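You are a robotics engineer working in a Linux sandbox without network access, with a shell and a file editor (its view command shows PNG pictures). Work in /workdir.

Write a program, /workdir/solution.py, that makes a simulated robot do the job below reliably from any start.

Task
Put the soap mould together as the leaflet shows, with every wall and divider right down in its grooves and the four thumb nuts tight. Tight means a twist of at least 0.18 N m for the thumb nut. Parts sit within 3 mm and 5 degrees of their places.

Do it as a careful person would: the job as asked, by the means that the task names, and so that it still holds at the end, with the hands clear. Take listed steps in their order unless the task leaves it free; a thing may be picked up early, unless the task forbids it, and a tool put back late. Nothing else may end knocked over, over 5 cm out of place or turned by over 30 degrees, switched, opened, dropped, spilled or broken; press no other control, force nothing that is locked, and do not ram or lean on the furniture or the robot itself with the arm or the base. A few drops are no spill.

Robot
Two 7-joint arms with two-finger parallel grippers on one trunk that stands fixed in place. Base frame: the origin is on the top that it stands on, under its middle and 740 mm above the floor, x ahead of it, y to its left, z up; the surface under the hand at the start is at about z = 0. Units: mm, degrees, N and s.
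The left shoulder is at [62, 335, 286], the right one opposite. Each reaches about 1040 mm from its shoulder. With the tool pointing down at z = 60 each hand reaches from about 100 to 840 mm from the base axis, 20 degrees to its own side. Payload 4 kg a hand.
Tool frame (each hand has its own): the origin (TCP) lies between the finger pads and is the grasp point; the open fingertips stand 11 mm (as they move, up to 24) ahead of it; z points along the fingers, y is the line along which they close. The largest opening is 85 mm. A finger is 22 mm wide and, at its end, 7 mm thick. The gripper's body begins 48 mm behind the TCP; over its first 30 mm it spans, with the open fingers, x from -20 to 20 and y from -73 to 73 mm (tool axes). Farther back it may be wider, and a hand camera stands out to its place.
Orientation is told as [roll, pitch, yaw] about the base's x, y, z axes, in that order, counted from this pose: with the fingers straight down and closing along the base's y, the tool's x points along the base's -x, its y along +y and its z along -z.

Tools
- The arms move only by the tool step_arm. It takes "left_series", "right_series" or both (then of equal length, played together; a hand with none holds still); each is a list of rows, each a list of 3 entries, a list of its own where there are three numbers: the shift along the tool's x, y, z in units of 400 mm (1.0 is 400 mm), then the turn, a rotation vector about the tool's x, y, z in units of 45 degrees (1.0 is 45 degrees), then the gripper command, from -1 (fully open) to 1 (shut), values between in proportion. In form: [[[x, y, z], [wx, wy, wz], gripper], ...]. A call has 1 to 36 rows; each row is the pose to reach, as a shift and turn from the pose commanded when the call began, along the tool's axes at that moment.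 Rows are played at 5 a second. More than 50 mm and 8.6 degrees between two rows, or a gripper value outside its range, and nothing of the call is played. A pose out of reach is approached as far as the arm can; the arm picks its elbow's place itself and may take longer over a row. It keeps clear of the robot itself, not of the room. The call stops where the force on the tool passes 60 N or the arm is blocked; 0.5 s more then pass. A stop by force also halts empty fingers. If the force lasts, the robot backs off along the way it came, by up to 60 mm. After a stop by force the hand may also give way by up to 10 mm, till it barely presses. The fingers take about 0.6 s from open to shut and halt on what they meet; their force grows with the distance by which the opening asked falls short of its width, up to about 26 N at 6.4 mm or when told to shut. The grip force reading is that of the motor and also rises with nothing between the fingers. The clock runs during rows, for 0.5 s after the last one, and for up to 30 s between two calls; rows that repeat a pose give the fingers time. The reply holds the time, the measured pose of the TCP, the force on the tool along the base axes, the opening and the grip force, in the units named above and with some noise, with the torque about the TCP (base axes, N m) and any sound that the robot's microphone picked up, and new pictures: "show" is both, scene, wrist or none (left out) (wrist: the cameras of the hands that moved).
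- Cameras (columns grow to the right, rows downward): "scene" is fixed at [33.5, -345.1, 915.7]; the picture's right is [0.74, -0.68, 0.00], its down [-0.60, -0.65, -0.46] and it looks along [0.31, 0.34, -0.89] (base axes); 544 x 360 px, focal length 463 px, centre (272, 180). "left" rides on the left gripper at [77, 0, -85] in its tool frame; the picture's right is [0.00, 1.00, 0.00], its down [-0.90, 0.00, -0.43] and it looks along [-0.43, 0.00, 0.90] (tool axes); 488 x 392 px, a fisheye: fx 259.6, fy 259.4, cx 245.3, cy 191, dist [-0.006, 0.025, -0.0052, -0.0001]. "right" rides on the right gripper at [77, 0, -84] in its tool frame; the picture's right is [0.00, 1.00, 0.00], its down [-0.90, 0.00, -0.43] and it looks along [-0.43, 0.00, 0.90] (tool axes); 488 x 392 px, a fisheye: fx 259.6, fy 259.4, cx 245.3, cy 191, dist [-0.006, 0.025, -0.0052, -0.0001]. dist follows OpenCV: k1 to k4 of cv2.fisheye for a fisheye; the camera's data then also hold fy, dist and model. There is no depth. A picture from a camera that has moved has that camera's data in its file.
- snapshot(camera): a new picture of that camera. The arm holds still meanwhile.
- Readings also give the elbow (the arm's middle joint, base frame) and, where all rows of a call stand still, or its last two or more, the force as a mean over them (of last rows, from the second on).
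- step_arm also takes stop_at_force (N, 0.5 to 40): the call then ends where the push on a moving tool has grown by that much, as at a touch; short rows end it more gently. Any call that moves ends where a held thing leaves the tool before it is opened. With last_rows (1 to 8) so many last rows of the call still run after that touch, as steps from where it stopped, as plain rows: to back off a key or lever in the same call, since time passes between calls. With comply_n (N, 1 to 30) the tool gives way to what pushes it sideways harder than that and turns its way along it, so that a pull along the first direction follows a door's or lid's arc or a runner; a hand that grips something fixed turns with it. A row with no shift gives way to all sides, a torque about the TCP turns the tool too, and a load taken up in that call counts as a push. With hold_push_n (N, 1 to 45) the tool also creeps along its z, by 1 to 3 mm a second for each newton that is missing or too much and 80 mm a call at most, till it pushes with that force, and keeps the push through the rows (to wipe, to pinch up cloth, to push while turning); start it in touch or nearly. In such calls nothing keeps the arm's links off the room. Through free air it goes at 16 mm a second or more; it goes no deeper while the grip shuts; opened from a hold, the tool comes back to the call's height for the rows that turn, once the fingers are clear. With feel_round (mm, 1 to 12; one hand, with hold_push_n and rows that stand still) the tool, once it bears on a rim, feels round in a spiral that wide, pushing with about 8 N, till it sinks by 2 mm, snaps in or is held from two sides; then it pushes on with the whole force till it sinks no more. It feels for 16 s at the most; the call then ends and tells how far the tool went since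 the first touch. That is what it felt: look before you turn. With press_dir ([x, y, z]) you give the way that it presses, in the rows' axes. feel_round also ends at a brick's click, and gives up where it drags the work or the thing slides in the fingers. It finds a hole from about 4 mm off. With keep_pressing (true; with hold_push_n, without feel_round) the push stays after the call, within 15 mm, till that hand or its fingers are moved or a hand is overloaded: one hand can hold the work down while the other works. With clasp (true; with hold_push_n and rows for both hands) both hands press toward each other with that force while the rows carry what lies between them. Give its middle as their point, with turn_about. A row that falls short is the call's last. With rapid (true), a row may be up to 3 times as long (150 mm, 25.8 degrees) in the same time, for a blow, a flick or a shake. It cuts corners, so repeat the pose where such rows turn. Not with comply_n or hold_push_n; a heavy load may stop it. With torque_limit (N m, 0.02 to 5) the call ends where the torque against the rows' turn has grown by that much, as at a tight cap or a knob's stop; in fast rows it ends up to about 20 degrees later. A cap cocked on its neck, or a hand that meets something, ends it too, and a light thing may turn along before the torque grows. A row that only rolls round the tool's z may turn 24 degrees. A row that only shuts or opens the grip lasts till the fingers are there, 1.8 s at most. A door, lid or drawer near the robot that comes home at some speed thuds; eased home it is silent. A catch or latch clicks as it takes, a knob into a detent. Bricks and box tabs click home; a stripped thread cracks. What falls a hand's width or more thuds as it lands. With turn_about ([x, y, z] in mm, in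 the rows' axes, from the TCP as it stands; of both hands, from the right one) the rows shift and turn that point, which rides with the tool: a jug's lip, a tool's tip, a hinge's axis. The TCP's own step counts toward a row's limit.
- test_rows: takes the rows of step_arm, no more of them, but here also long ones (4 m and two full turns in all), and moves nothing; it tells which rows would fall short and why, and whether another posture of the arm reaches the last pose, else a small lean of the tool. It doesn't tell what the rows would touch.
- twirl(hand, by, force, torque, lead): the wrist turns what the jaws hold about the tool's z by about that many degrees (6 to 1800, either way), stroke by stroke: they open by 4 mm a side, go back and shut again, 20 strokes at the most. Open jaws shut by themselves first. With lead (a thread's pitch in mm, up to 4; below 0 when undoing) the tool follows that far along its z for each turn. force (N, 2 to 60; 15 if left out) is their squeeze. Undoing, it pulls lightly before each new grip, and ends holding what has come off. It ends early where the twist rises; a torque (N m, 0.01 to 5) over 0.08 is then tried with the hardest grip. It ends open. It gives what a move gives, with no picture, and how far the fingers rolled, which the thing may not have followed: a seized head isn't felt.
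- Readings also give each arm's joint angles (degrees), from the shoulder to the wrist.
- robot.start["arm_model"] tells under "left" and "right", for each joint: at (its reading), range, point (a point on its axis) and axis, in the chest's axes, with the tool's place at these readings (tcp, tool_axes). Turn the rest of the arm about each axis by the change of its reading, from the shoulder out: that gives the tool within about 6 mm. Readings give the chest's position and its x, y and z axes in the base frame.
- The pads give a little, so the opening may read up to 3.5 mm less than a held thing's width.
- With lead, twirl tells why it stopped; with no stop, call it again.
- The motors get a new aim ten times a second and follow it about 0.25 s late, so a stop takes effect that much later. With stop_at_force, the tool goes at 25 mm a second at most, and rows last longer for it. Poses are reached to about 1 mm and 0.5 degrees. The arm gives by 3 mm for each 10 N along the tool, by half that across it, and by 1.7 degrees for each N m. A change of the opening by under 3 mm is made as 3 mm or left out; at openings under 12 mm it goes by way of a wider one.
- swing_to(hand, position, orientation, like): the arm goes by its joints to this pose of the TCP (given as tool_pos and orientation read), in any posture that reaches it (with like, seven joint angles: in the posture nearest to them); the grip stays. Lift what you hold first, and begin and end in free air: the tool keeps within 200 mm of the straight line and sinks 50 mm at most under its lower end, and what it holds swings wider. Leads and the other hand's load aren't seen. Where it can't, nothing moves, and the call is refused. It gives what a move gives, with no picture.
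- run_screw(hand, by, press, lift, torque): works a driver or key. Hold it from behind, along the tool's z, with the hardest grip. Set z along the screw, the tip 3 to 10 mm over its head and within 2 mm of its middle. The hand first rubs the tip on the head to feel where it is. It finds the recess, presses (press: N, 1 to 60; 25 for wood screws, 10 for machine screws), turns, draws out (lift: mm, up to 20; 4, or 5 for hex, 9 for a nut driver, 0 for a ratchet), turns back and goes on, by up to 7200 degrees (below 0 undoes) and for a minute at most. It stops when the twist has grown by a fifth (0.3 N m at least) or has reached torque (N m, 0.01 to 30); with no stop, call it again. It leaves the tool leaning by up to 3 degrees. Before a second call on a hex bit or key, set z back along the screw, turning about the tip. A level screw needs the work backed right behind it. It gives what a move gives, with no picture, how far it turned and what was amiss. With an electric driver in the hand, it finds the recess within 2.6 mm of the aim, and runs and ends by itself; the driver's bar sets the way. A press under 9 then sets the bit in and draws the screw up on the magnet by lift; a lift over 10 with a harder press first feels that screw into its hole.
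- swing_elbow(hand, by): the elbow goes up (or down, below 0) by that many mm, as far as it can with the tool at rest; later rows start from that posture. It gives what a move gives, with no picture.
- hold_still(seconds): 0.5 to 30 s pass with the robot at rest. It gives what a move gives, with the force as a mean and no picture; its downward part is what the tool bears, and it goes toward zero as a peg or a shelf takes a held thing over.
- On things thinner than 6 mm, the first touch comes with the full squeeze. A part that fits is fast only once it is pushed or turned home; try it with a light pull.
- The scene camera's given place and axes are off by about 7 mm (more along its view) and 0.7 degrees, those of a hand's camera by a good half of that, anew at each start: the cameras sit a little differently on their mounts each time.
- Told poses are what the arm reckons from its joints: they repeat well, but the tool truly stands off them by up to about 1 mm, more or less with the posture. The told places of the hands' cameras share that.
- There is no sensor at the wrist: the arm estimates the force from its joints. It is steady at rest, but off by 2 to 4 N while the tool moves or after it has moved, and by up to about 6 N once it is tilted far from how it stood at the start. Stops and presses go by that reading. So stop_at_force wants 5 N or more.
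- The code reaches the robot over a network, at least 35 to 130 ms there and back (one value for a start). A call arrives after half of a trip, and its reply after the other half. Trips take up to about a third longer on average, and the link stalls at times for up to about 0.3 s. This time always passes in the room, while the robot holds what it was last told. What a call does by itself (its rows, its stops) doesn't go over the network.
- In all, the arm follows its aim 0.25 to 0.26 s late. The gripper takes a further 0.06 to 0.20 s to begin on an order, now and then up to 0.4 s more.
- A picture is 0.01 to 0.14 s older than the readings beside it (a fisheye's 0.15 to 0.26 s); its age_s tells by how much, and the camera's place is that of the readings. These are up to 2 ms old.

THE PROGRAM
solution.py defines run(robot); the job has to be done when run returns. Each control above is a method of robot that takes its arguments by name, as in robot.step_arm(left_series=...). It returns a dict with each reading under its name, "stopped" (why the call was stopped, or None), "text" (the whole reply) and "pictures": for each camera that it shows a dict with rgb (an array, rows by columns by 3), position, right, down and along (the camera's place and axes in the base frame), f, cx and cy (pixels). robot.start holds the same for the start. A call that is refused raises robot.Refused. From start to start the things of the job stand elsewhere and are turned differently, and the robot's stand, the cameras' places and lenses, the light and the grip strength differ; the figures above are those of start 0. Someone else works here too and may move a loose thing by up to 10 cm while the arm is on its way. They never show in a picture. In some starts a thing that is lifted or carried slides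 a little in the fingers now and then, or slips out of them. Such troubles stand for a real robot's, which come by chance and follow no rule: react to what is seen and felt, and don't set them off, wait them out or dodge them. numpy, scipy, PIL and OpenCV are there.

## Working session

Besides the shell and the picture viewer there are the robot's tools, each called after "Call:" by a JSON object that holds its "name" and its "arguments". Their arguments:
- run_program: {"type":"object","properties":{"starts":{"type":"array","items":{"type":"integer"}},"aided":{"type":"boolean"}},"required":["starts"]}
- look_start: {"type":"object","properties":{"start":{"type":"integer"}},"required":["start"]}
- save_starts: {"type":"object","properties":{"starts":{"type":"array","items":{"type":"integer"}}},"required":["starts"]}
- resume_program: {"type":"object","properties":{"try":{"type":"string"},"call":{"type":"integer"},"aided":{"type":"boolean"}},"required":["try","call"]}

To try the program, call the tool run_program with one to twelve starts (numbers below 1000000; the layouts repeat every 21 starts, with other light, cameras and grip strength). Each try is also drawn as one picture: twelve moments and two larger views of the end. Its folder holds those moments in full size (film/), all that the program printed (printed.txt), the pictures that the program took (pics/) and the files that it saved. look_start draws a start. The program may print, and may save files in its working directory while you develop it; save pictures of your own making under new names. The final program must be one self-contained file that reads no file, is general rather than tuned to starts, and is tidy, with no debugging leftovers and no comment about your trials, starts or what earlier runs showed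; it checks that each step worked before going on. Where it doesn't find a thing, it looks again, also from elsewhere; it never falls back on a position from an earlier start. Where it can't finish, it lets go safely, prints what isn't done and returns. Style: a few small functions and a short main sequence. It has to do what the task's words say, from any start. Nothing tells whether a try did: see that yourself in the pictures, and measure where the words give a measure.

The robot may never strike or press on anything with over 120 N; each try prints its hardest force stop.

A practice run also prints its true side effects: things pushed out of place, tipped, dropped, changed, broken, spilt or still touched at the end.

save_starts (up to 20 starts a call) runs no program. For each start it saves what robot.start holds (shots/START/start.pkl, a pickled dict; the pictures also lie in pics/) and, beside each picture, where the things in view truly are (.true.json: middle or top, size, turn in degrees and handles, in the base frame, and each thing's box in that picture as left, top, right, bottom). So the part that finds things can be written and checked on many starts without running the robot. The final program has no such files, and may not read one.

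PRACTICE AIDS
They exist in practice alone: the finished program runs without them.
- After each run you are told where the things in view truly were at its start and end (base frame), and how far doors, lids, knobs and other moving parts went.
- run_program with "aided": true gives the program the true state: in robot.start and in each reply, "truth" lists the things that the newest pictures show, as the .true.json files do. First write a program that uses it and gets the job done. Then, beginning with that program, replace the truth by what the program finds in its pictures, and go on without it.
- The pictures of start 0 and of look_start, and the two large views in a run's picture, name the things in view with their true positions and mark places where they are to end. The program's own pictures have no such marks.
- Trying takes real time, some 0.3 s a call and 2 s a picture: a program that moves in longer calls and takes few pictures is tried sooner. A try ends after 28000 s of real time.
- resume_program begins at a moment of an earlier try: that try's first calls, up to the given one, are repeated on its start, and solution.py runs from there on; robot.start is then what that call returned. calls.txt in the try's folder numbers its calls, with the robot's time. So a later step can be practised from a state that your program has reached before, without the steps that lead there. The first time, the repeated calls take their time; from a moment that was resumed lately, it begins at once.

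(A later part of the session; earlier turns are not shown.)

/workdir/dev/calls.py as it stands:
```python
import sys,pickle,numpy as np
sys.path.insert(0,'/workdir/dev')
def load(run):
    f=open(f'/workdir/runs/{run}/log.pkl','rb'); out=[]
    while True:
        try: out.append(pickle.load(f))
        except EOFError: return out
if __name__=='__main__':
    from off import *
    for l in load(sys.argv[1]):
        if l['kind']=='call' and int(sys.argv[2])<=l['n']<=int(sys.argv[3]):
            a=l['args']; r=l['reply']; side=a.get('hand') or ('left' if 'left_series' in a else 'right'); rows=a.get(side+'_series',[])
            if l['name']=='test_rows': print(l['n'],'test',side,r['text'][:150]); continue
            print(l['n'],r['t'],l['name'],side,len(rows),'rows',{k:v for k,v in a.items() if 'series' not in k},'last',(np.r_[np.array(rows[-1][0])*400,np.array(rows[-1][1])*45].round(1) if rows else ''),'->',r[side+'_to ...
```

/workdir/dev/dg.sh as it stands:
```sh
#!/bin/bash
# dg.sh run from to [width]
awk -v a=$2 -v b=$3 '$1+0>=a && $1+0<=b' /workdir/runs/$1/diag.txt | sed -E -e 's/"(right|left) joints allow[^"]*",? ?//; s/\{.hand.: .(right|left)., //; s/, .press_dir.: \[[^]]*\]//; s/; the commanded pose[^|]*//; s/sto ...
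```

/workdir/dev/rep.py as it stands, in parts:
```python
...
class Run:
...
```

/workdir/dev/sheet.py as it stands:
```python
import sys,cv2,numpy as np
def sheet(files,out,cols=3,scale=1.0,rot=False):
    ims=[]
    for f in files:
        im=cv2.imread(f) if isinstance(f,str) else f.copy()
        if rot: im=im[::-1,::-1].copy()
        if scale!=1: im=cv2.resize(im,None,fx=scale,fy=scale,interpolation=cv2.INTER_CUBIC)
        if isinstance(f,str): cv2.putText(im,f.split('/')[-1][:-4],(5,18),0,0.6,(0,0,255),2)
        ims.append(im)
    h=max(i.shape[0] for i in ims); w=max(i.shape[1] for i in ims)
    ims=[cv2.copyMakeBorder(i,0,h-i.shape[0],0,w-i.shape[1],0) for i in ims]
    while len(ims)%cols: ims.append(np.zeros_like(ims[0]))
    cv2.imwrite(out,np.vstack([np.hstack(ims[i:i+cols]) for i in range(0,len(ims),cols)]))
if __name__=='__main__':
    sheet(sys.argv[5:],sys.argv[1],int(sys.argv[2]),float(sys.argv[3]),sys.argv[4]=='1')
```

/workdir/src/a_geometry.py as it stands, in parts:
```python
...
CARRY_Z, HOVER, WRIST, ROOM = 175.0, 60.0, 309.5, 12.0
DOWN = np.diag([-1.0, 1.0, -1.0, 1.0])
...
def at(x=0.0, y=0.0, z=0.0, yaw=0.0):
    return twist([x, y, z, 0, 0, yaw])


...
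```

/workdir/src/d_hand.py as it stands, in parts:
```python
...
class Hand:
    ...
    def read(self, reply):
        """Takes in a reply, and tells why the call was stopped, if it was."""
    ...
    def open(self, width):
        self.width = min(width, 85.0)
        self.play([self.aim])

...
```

```bash
cd /workdir && grep -h "hardest" runs/015_*/diag.txt | sed -E 's/ +/ /g' | cut -c1-420 | head -8; python3 dev/calls.py 015_start3 363 381 j | cut -c1-330; python3 dev/calls.py 015_start18 355 361 j | cut -c1-330
```

```text
 355 634.0 step_arm right {} pos [433.7, -277.5, 262.7] F [1.1, -2.5, 1.6] M [0.43, -0.03, -0.21] w 22.0 | stopped in row 3 (right hand): the arm was blocked (forearm on something outside); the commanded pose is now the measured one | ["right joints allow a turn about the tool's z of: [200.0, -230.0]", 'the right forearm leant on something, up to 45 N', 'hardest press of base, trunk or arm so far: 44 N', 'stops so fa
 356 635.0 step_arm right {} pos [428.4, -279.4, 263.9] F [1.8, -1.6, 1.4] M [0.22, 0.27, -0.01] w 22.0 | stopped in row 2 (right hand): the arm was blocked (forearm on something outside); the commanded pose is now the measured one | ["right joints allow a turn about the tool's z of: [200.0, -230.0]", 'the right forearm leant on something, up to 54 N', 'hardest press of base, trunk or arm so far: 53 N', 'stops so far
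 360 641.1 step_arm right {} pos [425.6, -299.9, 259.4] F [2.0, -1.1, 3.2] M [0.26, 0.25, -0.21] w 22.0 | stopped in row 7 (right hand): the arm was blocked (forearm on something outside); the commanded pose is now the measured one | ["right joints allow a turn about the tool's z of: [200.0, -230.0]", 'the right forearm leant on something, up to 49 N', 'hardest press of base, trunk or arm so far: 53 N', 'stops so far
 362 643.8 step_arm right {} pos [475.6, -145.9, 273.5] F [0.7, -3.1, 1.3] M [0.21, -0.15, -0.24] w 22.0 | stopped in row 6 (right hand): the arm was blocked (forearm on something outside); the commanded pose is now the measured one | ["right joints allow a turn about the tool's z of: [200.0, -220.0]", 'the right forearm leant on something, up to 49 N', 'hardest press of base, trunk or arm so far: 53 N', 'stops so fa
 363 644.8 step_arm right {} pos [472.6, -147.5, 274.4] F [2.2, -1.7, 1.6] M [0.31, 0.07, -0.14] w 22.0 | stopped in row 2 (right hand): the arm was blocked (forearm on something outside); the commanded pose is now the measured one | ["right joints allow a turn about the tool's z of: [200.0, -220.0]", 'the right forearm leant on something, up to 32 N', 'hardest press of base, trunk or arm so far: 53 N', 'stops so far
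 364 646.3 step_arm right {} pos [447.6, -230.3, 274.7] F [0.6, -0.9, 2.3] M [0.09, -0.08, -0.11] w 22.0 | stopped in row 4 (right hand): the force on the tool passed its limit at 60 N (the readings are from after the stop); the commanded pose is now the measured one | ["right joints allow a turn about the tool's z of: [200.0, -230.0]", 'the right forearm leant on something, up to 14 N', 'hardest press of base, trunk
 365 647.4 step_arm right {} pos [437.4, -243.2, 269.7] F [0.7, -1.8, 1.0] M [0.43, 0.05, -0.24] w 22.0 | stopped in row 2 (right hand): the arm was blocked (forearm on something outside); the commanded pose is now the measured one | ["right joints allow a turn about the tool's z of: [200.0, -230.0]", 'the right forearm leant on something, up to 30 N', 'hardest press of base, trunk or arm so far: 53 N', 'stops so far
 366 648.5 step_arm right {} pos [428.6, -255.2, 267.6] F [1.9, -1.3, 2.1] M [0.05, 0.2, -0.01] w 22.0 | stopped in row 2 (right hand): the arm was blocked (forearm on something outside); the commanded pose is now the measured one | ["right joints allow a turn about the tool's z of: [200.0, -230.0]", 'the right forearm leant on something, up to 44 N', 'hardest press of base, trunk or arm so far: 53 N', 'stops so far:
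363 test right right hand would fall short: row 18, 19, 20, 21, 22 (row 18: the arm would meet the other arm; short by 37.0 mm and 1.0 degrees; no clear posture reac
364 test right every row is in reach
365 769.8 step_arm right 24 rows {} last [-276.2 -651.7  155.9    3.    27.9 -157. ] -> [102.4, 191.2, 127.3] [19.2, 5.7, -19.9] w 39.6 F [-0.9, -1.1, -0.6] J [ -75.  -33. -146.  108.  -43.   30.  116.] ["right joints allow a turn about the tool's z of: [100.0, -90.0]"]
366 770.6 step_arm right 1 rows {'show': 'wrist'} last [ 0.  0.  0. -0.  0.  0.] -> [102.2, 190.7, 127.4] [19.2, 5.8, -19.9] w 39.6 F [-1.3, -1.1, -0.9] J [ -75.  -33. -146.  108.  -43.   30.  116.] ["right joints allow a turn about the tool's z of: [100.0, -90.0]"]
367 772.3 step_arm right 5 rows {} last [-5.7 28.8 48.8  0.  -0.1 -0. ] -> [118.3, 231.0, 90.1] [19.1, 5.7, -19.9] w 39.6 F [-0.7, -0.9, 0.0] J [ -80.  -40. -151.  102.  -46.   29.  118.] ["right joints allow a turn about the tool's z of: [20.0, -80.0]"]
368 773.1 step_arm right 1 rows {'show': 'wrist'} last [ 0.  0. -0. -0. -0.  0.] -> [118.3, 231.0, 90.1] [19.2, 5.8, -19.9] w 39.6 F [-0.6, -0.7, 0.1] J [ -80.  -40. -151.  102.  -46.   29.  118.] ["right joints allow a turn about the tool's z of: [20.0, -80.0]"]
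369 test right right hand would fall short: row 4, 5, 6, 7, 8 (row 4: the arm would meet the robot's body; short by 7.0 mm and 5.0 degrees; no clear posture reaches 
370 test right right hand would fall short: row 5, 6, 7, 8, 9, 10, 11, 12, 13, 14, 15, 16, 17, 18, 19, 20, 21, 22, 23, 24, 25, 26, 27, 28, 29, 30 (row 5: the arm wou
371 test right right hand would fall short: row 4, 5, 6, 7, 8 (row 4: the arm would meet the robot's body; short by 7.0 mm and 5.0 degrees; no clear posture reaches 
372 test right right hand would fall short: row 5, 6, 7, 8, 9, 10, 11, 12, 13, 14, 15, 16, 17, 18, 19, 20, 21, 22, 23, 24, 25, 26, 27, 28, 29, 30 (row 5: the arm wou
373 test right every row is in reach
374 775.9 step_arm right 2 rows {} last [-1.6  7.   6.7  4.4  2.2 -2.5] -> [122.6, 239.0, 85.1] [15.0, 6.7, -16.5] w 39.6 F [-1.5, -0.5, 0.4] J [ -83.  -43. -151.   96.  -44.   37.  119.] ["right joints allow a turn about the tool's z of: [10.0, -70.0]"]
375 779.3 step_arm right 14 rows {'stop_at_force': 9} last [ 0.   0.1 54.8 -0.   0.1  0.1] -> [120.7, 254.6, 32.7] [15.2, 7.1, -16.5] w 39.6 F [-1.3, -0.5, 1.3] J [ -86.  -49. -155.   94.  -49.   32.  123.] ["right joints allow a turn about the tool's z of: [0.0, -20.0]"]
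376 780.3 step_arm right 1 rows {} last [ 0.  0. -0.  0.  0. -0.] -> [120.2, 254.7, 33.1] [15.2, 7.2, -16.5] w 26.0 F [-0.4, 0.2, 2.3] J [ -86.  -49. -155.   94.  -49.   32.  123.] ["right joints allow a turn about the tool's z of: [0.0, -20.0]"]
377 781.3 step_arm right 2 rows {} last [  1.7   3.6 -13.4   0.   -0.    0. ] -> [119.9, 254.7, 47.4] [15.2, 7.1, -16.5] w 26.0 F [0.0, 0.7, -1.1] J [ -85.  -48. -154.   94.  -47.   34.  122.] ["right joints allow a turn about the tool's z of: [0.0, -20.0]"]
378 782.1 step_arm right 4 rows {} last [  15.8   33.2 -122.4   -0.     0.    -0. ] -> [120.1, 254.5, 62.0] [15.2, 7.1, -16.5] w 26.0 F [-0.6, -0.3, -0.8] J [ -84.  -46. -153.   94.  -46.   36.  120.] ['right hand out of reach, approached as far as the arm can: row 1 (row 1: the arm would meet the other arm; short by 28.0 mm and
379 783.0 step_arm right 4 rows {} last [  14.    29.4 -108.2    0.     0.     0. ] -> [120.2, 254.4, 61.6] [15.2, 7.1, -16.5] w 26.0 F [-0.4, -0.3, -0.8] J [ -84.  -46. -153.   94.  -46.   36.  120.] ['right hand out of reach, approached as far as the arm can: row 1 (row 1: the arm would meet the other arm; short by 38.0 mm and
380 783.8 step_arm right 4 rows {} last [  14.    29.5 -108.6    0.     0.     0. ] -> [120.2, 254.4, 61.6] [15.2, 7.1, -16.5] w 26.0 F [-0.3, -0.2, -1.1] J [ -84.  -46. -153.   94.  -46.   36.  120.] ['right hand out of reach, approached as far as the arm can: row 1 (row 1: the arm would meet the other arm; short by 38.0 mm and
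381 784.6 step_arm right 4 rows {} last [  14.    29.5 -108.6    0.     0.     0. ] -> [120.2, 254.4, 61.7] [15.2, 7.1, -16.5] w 26.0 F [-0.4, -0.2, -1.0] J [ -84.  -46. -153.   94.  -46.   36.  120.] ['right hand out of reach, approached as far as the arm can: row 1 (row 1: the arm would meet the other arm; short by 38.0 mm and
355 770.3 step_arm right 3 rows {} last [-0.1  4.7  4.7  4.   0.5 -5.1] -> [107.4, 225.3, 83.4] [5.7, -6.9, -7.2] w 38.9 F [-1.2, -0.6, 0.2] J [ -79.  -46. -155.   86.  -15.   46.   99.] ["right joints allow a turn about the tool's z of: [10.0, 0.0]"]
356 773.7 step_arm right 14 rows {'stop_at_force': 9} last [ 0.1  0.  54.7 -0.1 -0.   0. ] -> [114.2, 229.4, 29.9] [5.7, -6.8, -7.2] w 38.9 F [-0.9, -0.9, -0.1] J [ -80.  -51. -156.   87.  -18.   40.  101.] ["right joints allow a turn about the tool's z of: [0.0, 0.0]"]
357 774.7 step_arm right 1 rows {} last [ 0. -0. -0. -0. -0.  0.] -> [114.6, 229.7, 29.8] [6.1, -6.8, -7.3] w 27.5 F [-0.1, -0.2, -0.3] J [ -80.  -51. -156.   88.  -18.   40.  101.] ["right joints allow a turn about the tool's z of: [0.0, 0.0]"]
358 775.8 step_arm right 2 rows {} last [ -1.7   1.4 -13.8   0.    0.   -0. ] -> [114.4, 229.9, 43.8] [6.2, -6.8, -7.3] w 27.5 F [-0.9, -0.4, -1.8] J [ -80.  -49. -156.   87.  -17.   41.  101.] ["right joints allow a turn about the tool's z of: [0.0, 0.0]"]
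359 777.0 step_arm right 4 rows {} last [ -15.6   13.7 -129.5    0.     0.    -0. ] -> [113.9, 229.7, 131.8] [6.2, -6.8, -7.3] w 27.5 F [1.9, -0.7, -0.1] J [ -78.  -42. -152.   83.  -15.   53.  100.] ['right hand out of reach, approached as far as the arm can: row 3 (row 3: the arm would meet the other arm; short by 44.0 mm and 
360 777.8 step_arm right 2 rows {} last [ -5.1   4.6 -42.6  -0.   -0.   -0. ] -> [114.1, 229.7, 132.5] [6.2, -6.8, -7.3] w 27.5 F [1.3, -0.9, 0.0] J [ -78.  -42. -152.   83.  -15.   53.  100.] ['right hand out of reach, approached as far as the arm can: row 1 (row 1: the arm would meet the other arm; short by 42.0 mm and 0.0 deg
361 778.7 step_arm right 2 rows {} last [ -5.    4.6 -42.   -0.   -0.   -0. ] -> [114.1, 229.7, 132.4] [6.2, -6.8, -7.3] w 27.5 F [1.2, -0.9, 0.0] J [ -78.  -42. -152.   83.  -15.   53.  100.] ['right hand out of reach, approached as far as the arm can: row 1 (row 1: the arm would meet the other arm; short by 43.0 mm and 0.0 deg
```

```bash
cd /workdir && grep -c "leant" runs/015_*/diag.txt; python3 dev/calls.py 015_start20 336 357 j | cut -c1-200 | sed -E 's/step_arm //; s/F \[[^]]*\] //'; dev/dg.sh 015_start20 318 356 150 | tail -30
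```

```text
runs/015_start0/diag.txt:0
runs/015_start1/diag.txt:0
runs/015_start13/diag.txt:0
runs/015_start18/diag.txt:0
runs/015_start20/diag.txt:10
runs/015_start3/diag.txt:0
runs/015_start34/diag.txt:0
runs/015_start4/diag.txt:12
runs/015_start5/diag.txt:0
runs/015_start7/diag.txt:0
336 598.2 left 3 rows {} last [  0.   0. -70.  -0.   0.  -0.] -> [370.6, 94.5, 349.0] [30.4, 3.6, -146.5] w 54.0 J [ 36.  -9.   6. 115. -13.  46. -55.] ["left joints allow
337 600.9 left 10 rows {} last [ 204.7 -300.2  -81.3   28.5  -12.2   31.7] -> [380.1, 460.6, 279.0] [0.3, -0.2, 179.9] w 54.0 J [ 12.   8.  40. 105.  -6.  69.  30.] ["left 
338 test right every row is in reach
339 604.1 right 11 rows {} last [ 60.6  -2.7  -2.3 -15.3  29.8  26.5] -> [398.1, -9.8, 231.9] [-45.5, -0.1, 172.2] w 4.0 J [-33.  41. -77. 122.  18.  16. -52.] ["right join
340 607.7 left 11 rows {} last [125.  441.1 -46.8 -44.3  -3.1   7.2] -> [504.7, 19.4, 326.4] [44.7, -0.2, 172.3] w 60.0 J [ 25.  28.  21.  85. -56.  79.  18.] ["left joints
341 609.3 left 1 rows {'show': 'wrist'} last [ 0.  0. -0. -0.  0.  0.] -> [504.5, 19.3, 326.4] [44.6, -0.2, 172.3] w 60.0 J [ 25.  28.  21.  85. -56.  79.  18.] ["left join
342 610.5 left 3 rows {} last [  0.2 -62.2  17.6   0.1   0.    0. ] -> [509.1, 50.2, 270.1] [44.5, -0.1, 172.2] w 60.0 J [ 22.  31.  22.  91. -58.  77.  29.] ["left joints 
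343 611.4 left 1 rows {'show': 'wrist'} last [-0.  0.  0. -0.  0.  0.] -> [509.0, 50.1, 270.4] [44.5, -0.1, 172.2] w 60.0 J [ 22.  31.  22.  91. -58.  77.  28.] ["left join
344 612.3 right 1 rows {} last [ 0. -0.  0.  0. -0. -0.] -> [398.1, -9.8, 231.9] [-45.5, -0.1, 172.2] w 4.0 J [-33.  41. -77. 121.  18.  16. -52.] ["right joints allow a tu
345 613.8 left 2 rows {} last [-0.6  0.   3.5  0.1  0.2 -0.1] -> [507.9, 47.8, 268.2] [44.5, -0.1, 172.2] w 60.0 J [ 22.  31.  22.  91. -58.  77.  29.] ["left joints allow 
346 617.3 left 14 rows {'stop_at_force': 9} last [ 0.1 -0.1 55.   0.   0.1 -0. ] -> [502.7, 9.9, 228.4] [44.5, -0.1, 172.6] w 60.0 J [ 25.  34.  20.  94. -61.  70.  30.] ["
347 619.0 left 1 rows {} last [ 0. -0.  0.  0.  0. -0.] -> [503.0, 10.3, 228.5] [44.5, -0.1, 172.6] w 41.6 J [ 25.  34.  20.  94. -62.  70.  31.] ["left joints allow a turn
348 620.1 right 1 rows {} last [ 0. -0.  0. -0.  0.  0.] -> [398.1, -9.8, 231.8] [-45.5, -0.1, 172.2] w 16.0 J [-33.  41. -77. 122.  18.  16. -52.] ["right joints allow a t
349 621.4 right 3 rows {} last [  0.  -0. -70.  -0.   0.   0.] -> [390.6, -58.8, 280.4] [-45.5, -0.1, 172.1] w 16.0 J [-49.  41. -92. 120.  16.  28. -50.] ["right joints al
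350 624.1 right 10 rows {} last [  43.8  280.  -283.8  -45.4   -3.1   -7.4] -> [379.6, -460.3, 279.7] [-0.1, 0.2, -179.9] w 16.0 J [-80.  38. -96. 103.  38.  84. -22.] ["ri
351 test left every row is in reach
352 629.4 left 22 rows {} last [-81.   18.5  11.9  31.1 -17.7 141.8] -> [420.1, -1.5, 233.6] [-29.7, 1.5, 34.4] w 41.6 J [ 39.  13.   4. 115. -28.  27. 132.] ["left joints 
353 632.1 right 12 rows {} last [ 142.7 -398.8   37.2   58.   -19.4  -30.4] -> [426.0, -302.9, 259.5] [-22.4, -8.7, -164.6] w 22.0 J [-52.  52. -87.  91.  28.  87. -22.] ["
354 632.9 right 1 rows {'show': 'wrist'} last [ 0.  0.  0.  0. -0. -0.] -> [426.0, -302.9, 259.5] [-22.4, -8.7, -164.6] w 22.0 J [-52.  52. -87.  91.  28.  87. -22.] ["righ
355 634.0 right 9 rows {} last [ 149.4 -219.3   68.2   35.8   -7.2  -19.3] -> [433.7, -277.5, 262.7] [-26.2, -9.1, -162.5] w 22.0 J [-49.  53. -87.  88.  26.  87. -21.] ["r
356 635.0 right 3 rows {} last [  0.   0. -70.   0.  -0.  -0.] -> [428.4, -279.4, 263.9] [-26.4, -9.7, -161.8] w 22.0 J [-49.  53. -87.  89.  25.  88. -21.] ["right joints 
357 637.2 right 7 rows {} last [-103.6  140.7  -68.3  -24.6   13.6   15.6] -> [379.9, -459.9, 280.2] [0.1, -0.3, -179.9] w 22.0 J [-80.  37. -94. 102.  37.  83. -21.] ["rig
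 318 567.3 -> choose_pick right grip [ 51. -0. -26. 180. 0. 0.] roll 78 tilt 2
 321 574.5 -> grasp width 4.0 off [ 0.3 -0. -0.2 0. 0.1 -0. ]
 323 577.2 hand_over right
 330 587.7 -> refine short divider [327, 329] q 0.49 moved [-0. 2.1 0.7 0.6 1.2 -0.8] T[ 1.1 -0.8 -2.4] dyaw 6 tilt 60
 335 597.0 MISHAP in grasp the fingers did not get round the short divider
 337 600.9 install short divider 2 setbacks 4
 337 600.9 hand_over right
 344 612.3 -> refine short divider [341, 343] q 0.52 moved [ 0.3 1. -0.2 -0.1 0. -0.2] T[ 0.5 -1.5 -1.2] dyaw -1 tilt 45
 347 619.0 -> grasp width 41.6 off [-0. 0. -0.1 0. 0.1 0. ]
 347 619.0 let go at [ 139.3 -135.5 187.2 172.7 134.4] F [0.4, -2.3, 1.4] w 4.0
 350 624.1 hand_over left
 353 632.1 right {} pos [426.0, -302.9, 259.5] F [2.0, -1.6, 2.7] w 22.0 | r7 the arm was blocked (forearm on something outside)| ['the right forearm 
 355 634.0 right {} pos [433.7, -277.5, 262.7] F [1.1, -2.5, 1.6] w 22.0 | r3 the arm was blocked (forearm on something outside)| ['the right forearm 
 356 635.0 right {} pos [428.4, -279.4, 263.9] F [1.8, -1.6, 1.4] w 22.0 | r2 the arm was blocked (forearm on something outside)| ['the right forearm 
 356 635.0 MISHAP in hand_over the right hand did not get where it should
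 356 635.0 install short divider 2 setbacks 5
 356 635.0 hand_over left
```

View /workdir/runs/015_start20/film.png

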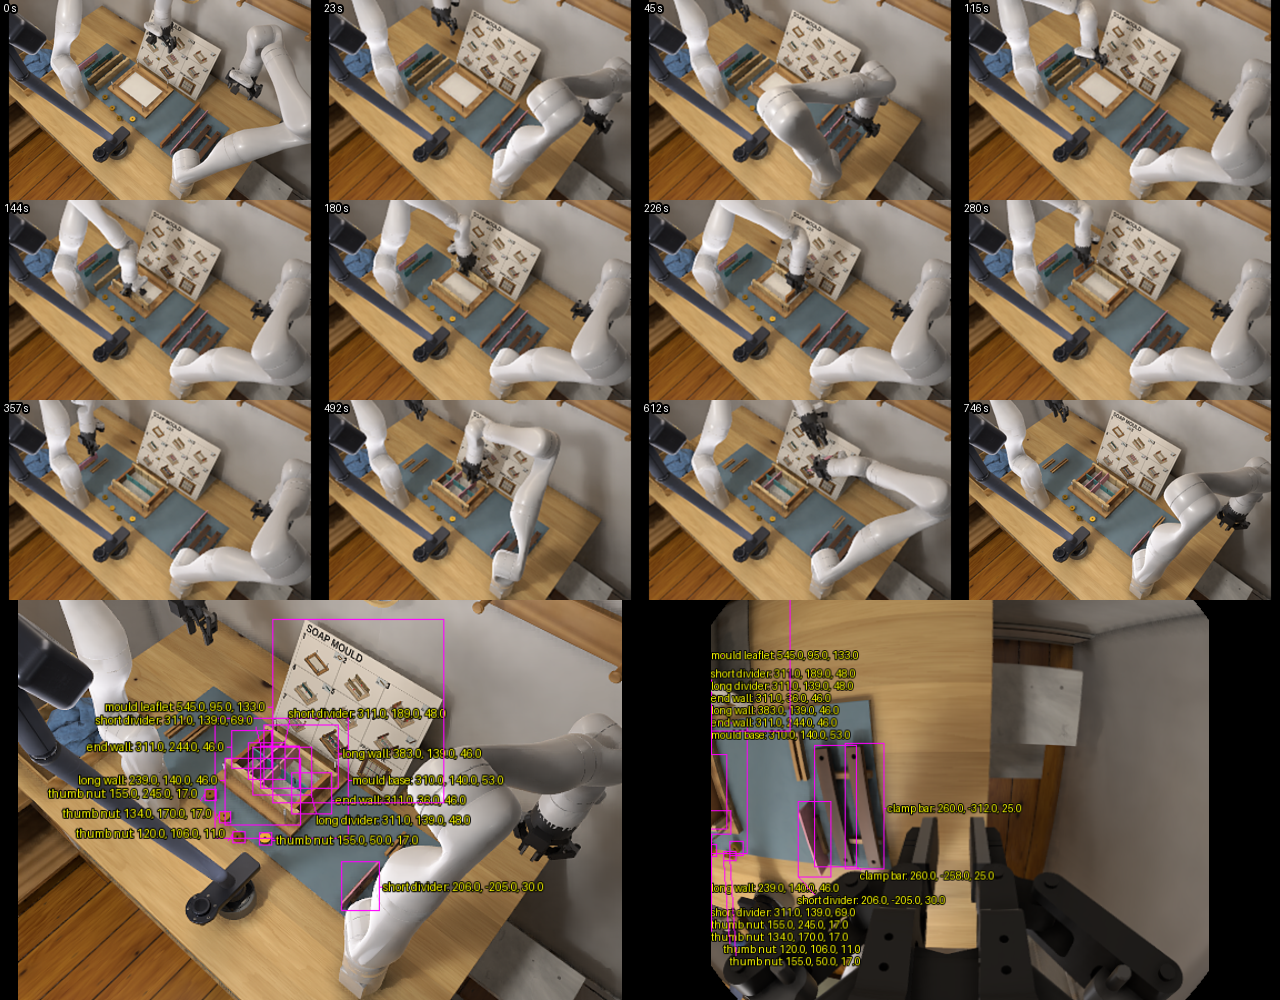

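```bash
cd /workdir && cat > /tmp/e.py <<'E'
exec(open('/workdir/dev/rep.py').read())
for name in ('015_start20','015_start4'):
    R=Run(name)
    for n,c in R.calls.items():
        r=c['reply']
        if 'leant' in r['text']:
            side='left' if 'left forearm' in r['text'] or 'left upper' in r['text'] else 'right'
            T=at(*r[side+'_tool_pos']); T[:3,:3]=Rotation.from_euler('xyz',r[side+'_orientation'],degrees=True).as_matrix()@DOWN[:3,:3]
            print(name,n,side,'tcp',T[:3,3],'wrist',T[:3,3]-WRIST*T[:3,2],'elbow',r[side+'_elbow'],[l for l in r['text'].split('\n') if 'leant' in l][0][4:])
ims=[cv2.imread(f'/workdir/shots/{n}/pics/000_scene.png') if glob.glob(f'/workdir/shots/{n}/pics/000_scene.png') else pickle.load(open(f'/workdir/shots/{n}/start.pkl','rb'))['pictures']['scene']['rgb'][...,::-1] for n in (1,2,3,6,8,11,14,17,20)]
cv2.imwrite('/workdir/v/t.png',np.vstack([np.hstack(ims[i:i+3]) for i in (0,3,6)]))
E
python3 /tmp/e.py
```

```text
015_start20 353 right tcp [ 426.  -302.9  259.5] wrist [ 499.  -405.1  542.4] elbow [249.9, -596.0, 552.0] right forearm leant on something, up to 31 N
015_start20 355 right tcp [ 433.7 -277.5  262.7] wrist [ 516.7 -394.6  536.9] elbow [270.0, -590.0, 542.0] right forearm leant on something, up to 45 N
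015_start20 356 right tcp [ 428.4 -279.4  263.9] wrist [ 515.8 -395.5  537.2] elbow [269.1, -589.9, 542.1] right forearm leant on something, up to 54 N
015_start20 360 right tcp [ 425.6 -299.9  259.4] wrist [ 501.3 -404.4  540.7] elbow [249.9, -593.1, 554.0] right forearm leant on something, up to 49 N
015_start20 362 right tcp [ 475.6 -145.9  273.5] wrist [ 602.8 -326.8  490. ] elbow [374.8, -542.0, 468.0] right forearm leant on something, up to 49 N
015_start20 363 right tcp [ 472.6 -147.5  274.4] wrist [ 602.2 -327.4  490.4] elbow [374.0, -543.2, 468.2] right forearm leant on something, up to 32 N
015_start20 364 right tcp [ 447.6 -230.3  274.7] wrist [ 548.9 -369.9  531.7] elbow [309.1, -573.2, 522.8] right forearm leant on something, up to 14 N
015_start20 365 right tcp [ 437.4 -243.2  269.7] wrist [ 540.2 -371.7  531.8] elbow [299.9, -573.9, 530.9] right forearm leant on something, up to 30 N
015_start20 366 right tcp [ 428.6 -255.2  267.6] wrist [ 530.1 -375.8  533.9] elbow [289.0, -577.0, 538.0] right forearm leant on something, up to 44 N
015_start20 367 right tcp [ 422.4 -267.7  265.6] wrist [ 520.2 -379.   537.4] elbow [277.0, -578.0, 547.9] right forearm leant on something, up to 31 N
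015_start4 515 right tcp [455.8 -30.4 228.1] wrist [ 298.2 -179.4  448.9] elbow [149.1, 77.1, 345.0] left wrist leant on something, up to 43 N
015_start4 516 left tcp [435.4 267.6 276.6] wrist [522.2 352.  561.4] elbow [235.9, 275.0, 664.0] left forearm leant on something, up to 9 N
015_start4 517 left tcp [432.8 264.4 278.7] wrist [522.4 352.3 561.6] elbow [235.0, 275.8, 665.1] left forearm leant on something, up to 43 N
015_start4 518 left tcp [427.4 262.9 280.9] wrist [522.6 351.8 561.6] elbow [235.0, 276.9, 665.0] left forearm leant on something, up to 50 N
015_start4 522 right tcp [386.3 -29.7 233.5] wrist [ 270.  -129.9  502.2] elbow [67.0, 79.0, 385.0] left wrist leant on something, up to 44 N
015_start4 523 right tcp [386.2 -29.5 233.5] wrist [ 269.9 -129.7  502.2] elbow [65.8, 79.0, 385.0] left wrist leant on something, up to 7 N
015_start4 524 right tcp [386.2 -29.5 233.4] wrist [ 269.9 -129.7  502.1] elbow [65.8, 79.0, 385.0] left wrist leant on something, up to 42 N
015_start4 525 right tcp [386.3 -29.1 233.5] wrist [ 270.3 -129.   502.5] elbow [65.8, 79.0, 385.0] left wrist leant on something, up to 30 N
015_start4 526 left tcp [419.9 233.2 278.7] wrist [565.  373.7 513.2] elbow [288.1, 292.9, 638.1] left forearm leant on something, up to 52 N
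015_start4 527 right tcp [386.1 -29.  233.5] wrist [ 269.9 -129.4  502.2] elbow [65.8, 79.0, 385.0] left wrist leant on something, up to 35 N
015_start4 528 right tcp [386.1 -29.1 233.5] wrist [ 270.1 -129.   502.5] elbow [65.8, 79.0, 385.0] left wrist leant on something, up to 22 N
015_start4 529 right tcp [386.1 -29.  233.5] wrist [ 270.3 -129.1  502.5] elbow [65.8, 79.0, 385.0] left wrist leant on something, up to 36 N
015_start4 530 right tcp [386.1 -29.  233.5] wrist [ 269.9 -129.4  502.2] elbow [65.8, 79.0, 385.0] left wrist leant on something, up to 35 N
015_start4 531 right tcp [386.  -28.9 233.6] wrist [ 269.8 -129.3  502.3] elbow [65.8, 79.0, 385.0] left wrist leant on something, up to 25 N
015_start4 532 right tcp [386.1 -29.1 233.5] wrist [ 269.8 -129.3  502.2] elbow [65.8, 79.0, 385.0] left wrist leant on something, up to 13 N
```

View /workdir/v/t.png

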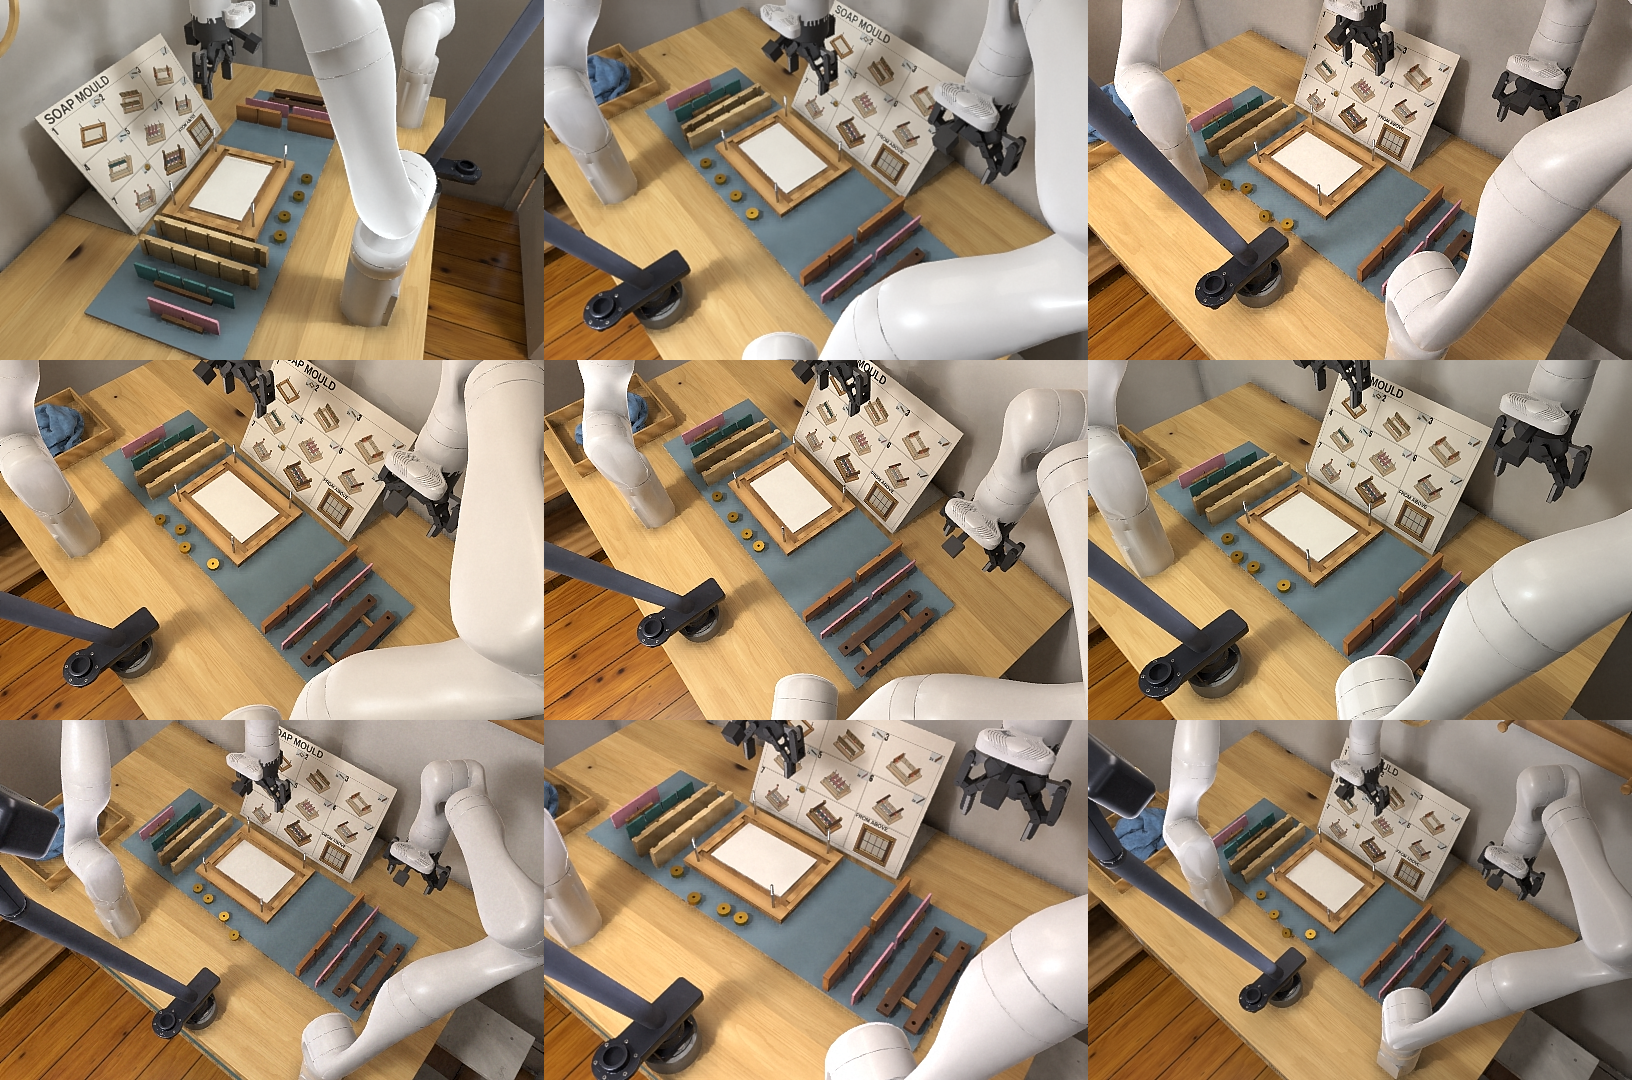

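```bash
cd /workdir && for s in 0 1 7; do echo == $s; grep -n "put " runs/015_start$s/diag.txt | head -3 | cut -c1-80; done; dev/dg.sh 015_start1 50 96 170 | grep -v "mould \[" 
```

```text
== 0
22:  53  132.7    put left [-71.   0.  19. -90.   0.] roll 48
41:  79  172.3    put left [71.  0. 19. 90.  0.] roll -121
61: 106  230.5    put left [  0. 104.  19. 180.   0.] roll -21
== 1
22:  53  128.9    put left [-71.   0.  19. -90.   0.] roll 50
41:  79  167.2    put left [71.  0. 19. 90.  0.] roll -120
60: 105  206.0    put left [   0. -104.   19.    0.    0.] roll -46
== 7
22:  53  136.5    put left [-71.   0.  19. -90.   0.] roll 49
42:  80  184.5    put left [71.  0. 19. 90.  0.] roll -120
61: 106  226.1    put left [  0. 104.  19. 180.   0.] roll -20
 50 126.5 -> grasp width 14.0 off [ 0.2 0. 0. 0. -0. 0. ]
 53 128.9 put left [-71. 0. 19. -90. 0.] roll 50
 55 132.9 -> refine long wall [55] q 0.93 moved [-0. -0.6 0.1 -0. 0. -0.2] T[ 0.4 -0.8 -0.2] dyaw 0 tilt 0
 57 135.1 -> refine long wall [57] q 0.88 moved [-0. 0. -0. -0. 0. -0.] T[ 0. -1. -0.1] dyaw 0 tilt 0
 61 144.6 left {'stop_at_force': 7} pos [339.9, 139.9, 62.8] F [-1.5, 0.2, 0.2] w 14.0 | r3 TOUCH
 61 144.6 -> work_in 0.0
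 61 144.6 let go at [-70.8 -0.1 19. -90.1 0.1] F [-1.5, 0.2, 0.2] w 14.0
 63 146.7 misfit
 67 151.1 -> refine long wall [65, 67] q 0.90 moved [ 0.5 0.3 0.3 -0. -0.2 -0.1] T[-0.7 -0.4 -0.3] dyaw 0 tilt 0
 67 151.1 -> misfit [ 0.5 0.3 0.3 -0. -0.2 -0.1]
 67 151.1 install long wall 1 setbacks 0
 67 151.1 pick long wall [380.4 369.8 34. 0.1 0. ] 
 68 151.1 -> choose_pick left grip [ 0. 0. 16.8 0. 0. 180. ] roll 1 tilt 0
 72 158.2 -> refine long wall [70, 72] q 0.85 moved [-0.4 -0.1 0. 0. -0. -0.1] T[ 0. 0.3 -0. ] dyaw 0 tilt 0
 72 158.2 -> relocate [380. 369.7 34. -0. 0. ] T[ 0. 0.3 -0. ] dyaw 0 tilt 0 notches 79 other -151
 73 158.2 -> choose_pick left grip [ 0. 0. 16.8 0. 0. 180. ] roll 1 tilt 0
 76 164.9 -> grasp width 14.0 off [ 0.4 0. 0.3 0. -0.1 0. ]
 79 167.2 put left [71. 0. 19. 90. 0.] roll -120
 81 171.2 -> refine long wall [81] q 0.79 moved [-0. -0.5 0. -0. -0. -0.2] T[-0.9 0.4 -0.2] dyaw 0 tilt 0
 83 173.5 -> refine long wall [83] q 0.79 moved [-0. 0.2 -4.6 -0. 0. 0.1] T[-0.9 0.3 4.6] dyaw -0 tilt 0
 87 183.1 left {'stop_at_force': 7} pos [481.8, 140.0, 62.6] F [-1.1, 1.1, 1.1] w 14.0 | r4 TOUCH
 87 183.1 -> work_in 0.1
 87 183.1 let go at [71.4 0.4 19.1 90. 0.1] F [-1.1, 1.1, 1.1] w 14.0
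 89 185.0 misfit
 93 189.2 -> refine long wall [91, 93] q 0.80 moved [-0.1 -0.6 0.2 0. 0.1 -0. ] T[-0.9 0.2 -0.2] dyaw 0 tilt 0
 93 189.2 -> misfit [-0.1 -0.6 0.2 0. 0.1 -0. ]
 93 189.2 install end wall 2 setbacks 0
 93 189.2 pick end wall [ 459. -149.6 34. -0.3 0. ] 
 94 189.2 -> choose_pick left grip [ 0. 0. 16.9 0. 0. 180. ] roll -55 tilt 0
```

```bash
cd /workdir && dev/dg.sh 015_start0 50 96 170 | grep -v "mould \[" | grep -v "choose_pick\|install\| pick " ; dev/dg.sh 015_start7 50 96 170 | grep -v "mould \[" | grep -v "choose_pick\|install\| pick "
```

```text
 50 130.2 -> grasp width 14.0 off [ 0.5 0. 0.5 0. 0.1 -0. ]
 53 132.7 put left [-71. 0. 19. -90. 0.] roll 48
 55 136.7 -> refine long wall [55] q 0.77 moved [-0. -0.6 1.6 -0. -0. -0.1] T[ 0.4 -1.1 -1.8] dyaw 0 tilt 0
 57 139.0 -> refine long wall [57] q 0.95 moved [-0. 0. 1.7 -0. -0. 0. ] T[ 0.4 -1.1 -1.8] dyaw 0 tilt 0
 61 148.8 left {'stop_at_force': 7} pos [334.8, 138.6, 62.3] F [-1.8, 0.3, -0.4] w 14.0 | r4 TOUCH
 61 148.8 -> work_in 0.0
 61 148.8 let go at [-70.9 -0.4 19. -90. 0.1] F [-1.8, 0.3, -0.4] w 14.0
 63 150.9 misfit
 67 155.6 -> refine long wall [65, 67] q 0.81 moved [-0.6 0.8 0.8 -0. -0.1 -0.2] T[-0.8 -0.6 -0.8] dyaw 0 tilt 0
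 67 155.6 -> misfit [-0.6 0.8 0.8 -0. -0.1 -0.2]
 72 163.1 -> refine long wall [70, 72] q 0.47 moved [ 0.3 1.3 0. -0. 0. 0.3] T[ 0.5 -0.1 -0. ] dyaw 0 tilt 0
 72 163.1 -> relocate [372.4 315.4 34. 0.7 0. ] T[ 0.6 -0.4 -0. ] dyaw 0 tilt 0 notches 89 other -132
 76 169.8 -> grasp width 14.0 off [ 0.3 0. -0.2 0. -0.2 0. ]
 79 172.3 put left [71. 0. 19. 90. 0.] roll -121
 81 176.5 -> refine long wall [81] q 0.73 moved [-0. -0.4 -4.7 -0. -0. -0.3] T[-0.7 -0.3 -0.1] dyaw -0 tilt 0
 83 178.8 -> refine long wall [83] q 0.64 moved [-0. 0. -4.7 -0. -0. -0. ] T[-0.1 0.3 0.7] dyaw 0 tilt 0
 87 188.6 left {'stop_at_force': 7} pos [475.9, 140.9, 67.2] F [-1.8, -0.4, -1.1] w 14.0 | r4 TOUCH
 88 205.8 left {'hold_push_n': 8, 'feel_round': 3} pos [474.8, 141.8, 66.1] F [-0.1, 0.5, 5.5] w 14.3 | None | ['the left tool went since the first touch: [-1.3, 0.9, -0.
 88 205.8 -> work_in 3.1
 88 205.8 let go at [69.5 0.9 22.1 90.6 0.2] F [-0.1, 0.5, 5.5] w 14.3
 90 208.3 misfit
 94 212.8 -> refine long wall [92, 94] q 0.83 moved [ 0.2 0.8 -0.4 0. -0.4 -0.1] T[-0.4 0.3 0.4] dyaw -0 tilt 0
 94 212.8 -> misfit [ 0.2 0.8 -0.4 0. -0.4 -0.1]
 50 134.1 -> grasp width 14.0 off [-0.2 0. 0.3 0. -0.1 0. ]
 53 136.5 put left [-71. 0. 19. -90. 0.] roll 49
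 55 141.2 -> refine long wall [55] q 0.90 moved [-0. -0.4 1.4 -0. 0. -0.2] T[ 0.2 1.1 -1.1] dyaw -0 tilt 0
 57 143.6 -> refine long wall [57] q 0.88 moved [-0. 0.1 1.3 -0. 0. -0. ] T[ 0.4 0.9 -1.2] dyaw -0 tilt 0
 61 153.2 left {'stop_at_force': 7} pos [333.6, 141.0, 68.4] F [0.3, 0.9, -1.1] w 14.0 | r3 TOUCH
 62 160.6 left {'hold_push_n': 8, 'feel_round': 3} pos [333.1, 141.3, 62.2] F [0.9, 0.0, -0.3] w 14.0 | r3 it sank and bears again, or is held from two sides| ['the left 
 62 160.6 -> work_in -0.3
 62 160.6 let go at [-71. 0.7 18.7 -89.8 0.4] F [0.9, 0.0, -0.3] w 14.0
 64 162.7 misfit
 68 167.1 -> refine long wall [66, 68] q 0.85 moved [-0.4 0.3 0.7 0. -0.1 -0.1] T[-0.1 0.4 -0.7] dyaw -0 tilt 0
 68 167.1 -> misfit [-0.4 0.3 0.7 0. -0.1 -0.1]
 73 175.3 -> refine long wall [71, 73] q 0.52 moved [-0.6 0.5 0. -0. -0. -0.5] T[-1.2 0.4 -0. ] dyaw -0 tilt 0
 73 175.3 -> relocate [373.3 316.7 34. 0.2 0. ] T[-1.3 0.3 -0. ] dyaw -0 tilt 0 notches 86 other -106
 77 182.0 -> grasp width 14.0 off [ 0.3 0. 0. 0. 0.2 -0. ]
 80 184.5 put left [71. 0. 19. 90. 0.] roll -120
 82 189.0 -> refine long wall [82] q 0.81 moved [-0. -0.3 1.2 -0. -0. -0.1] T[-1.2 -0.3 -1.1] dyaw -0 tilt 0
 84 191.5 -> refine long wall [84] q 0.69 moved [-0. 0.7 -4.2 -0. 0. 0.1] T[-1. -0.4 4.3] dyaw -0 tilt 0
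 88 201.3 left {'stop_at_force': 7} pos [475.0, 142.2, 62.8] F [-0.4, 2.5, -1.6] w 14.0 | r4 TOUCH
 88 201.3 -> work_in -0.0
 88 201.3 let go at [70.7 0.6 19. 90.1 0.2] F [-0.4, 2.5, -1.6] w 14.0
 90 203.4 misfit
 94 208.2 -> refine long wall [92, 94] q 0.84 moved [-0. -0.8 0.4 0. 0. 0.1] T[-0.7 -0.3 -0.4] dyaw -0 tilt 0
 94 208.2 -> misfit [-0. -0.8 0.4 0. 0. 0.1]
```

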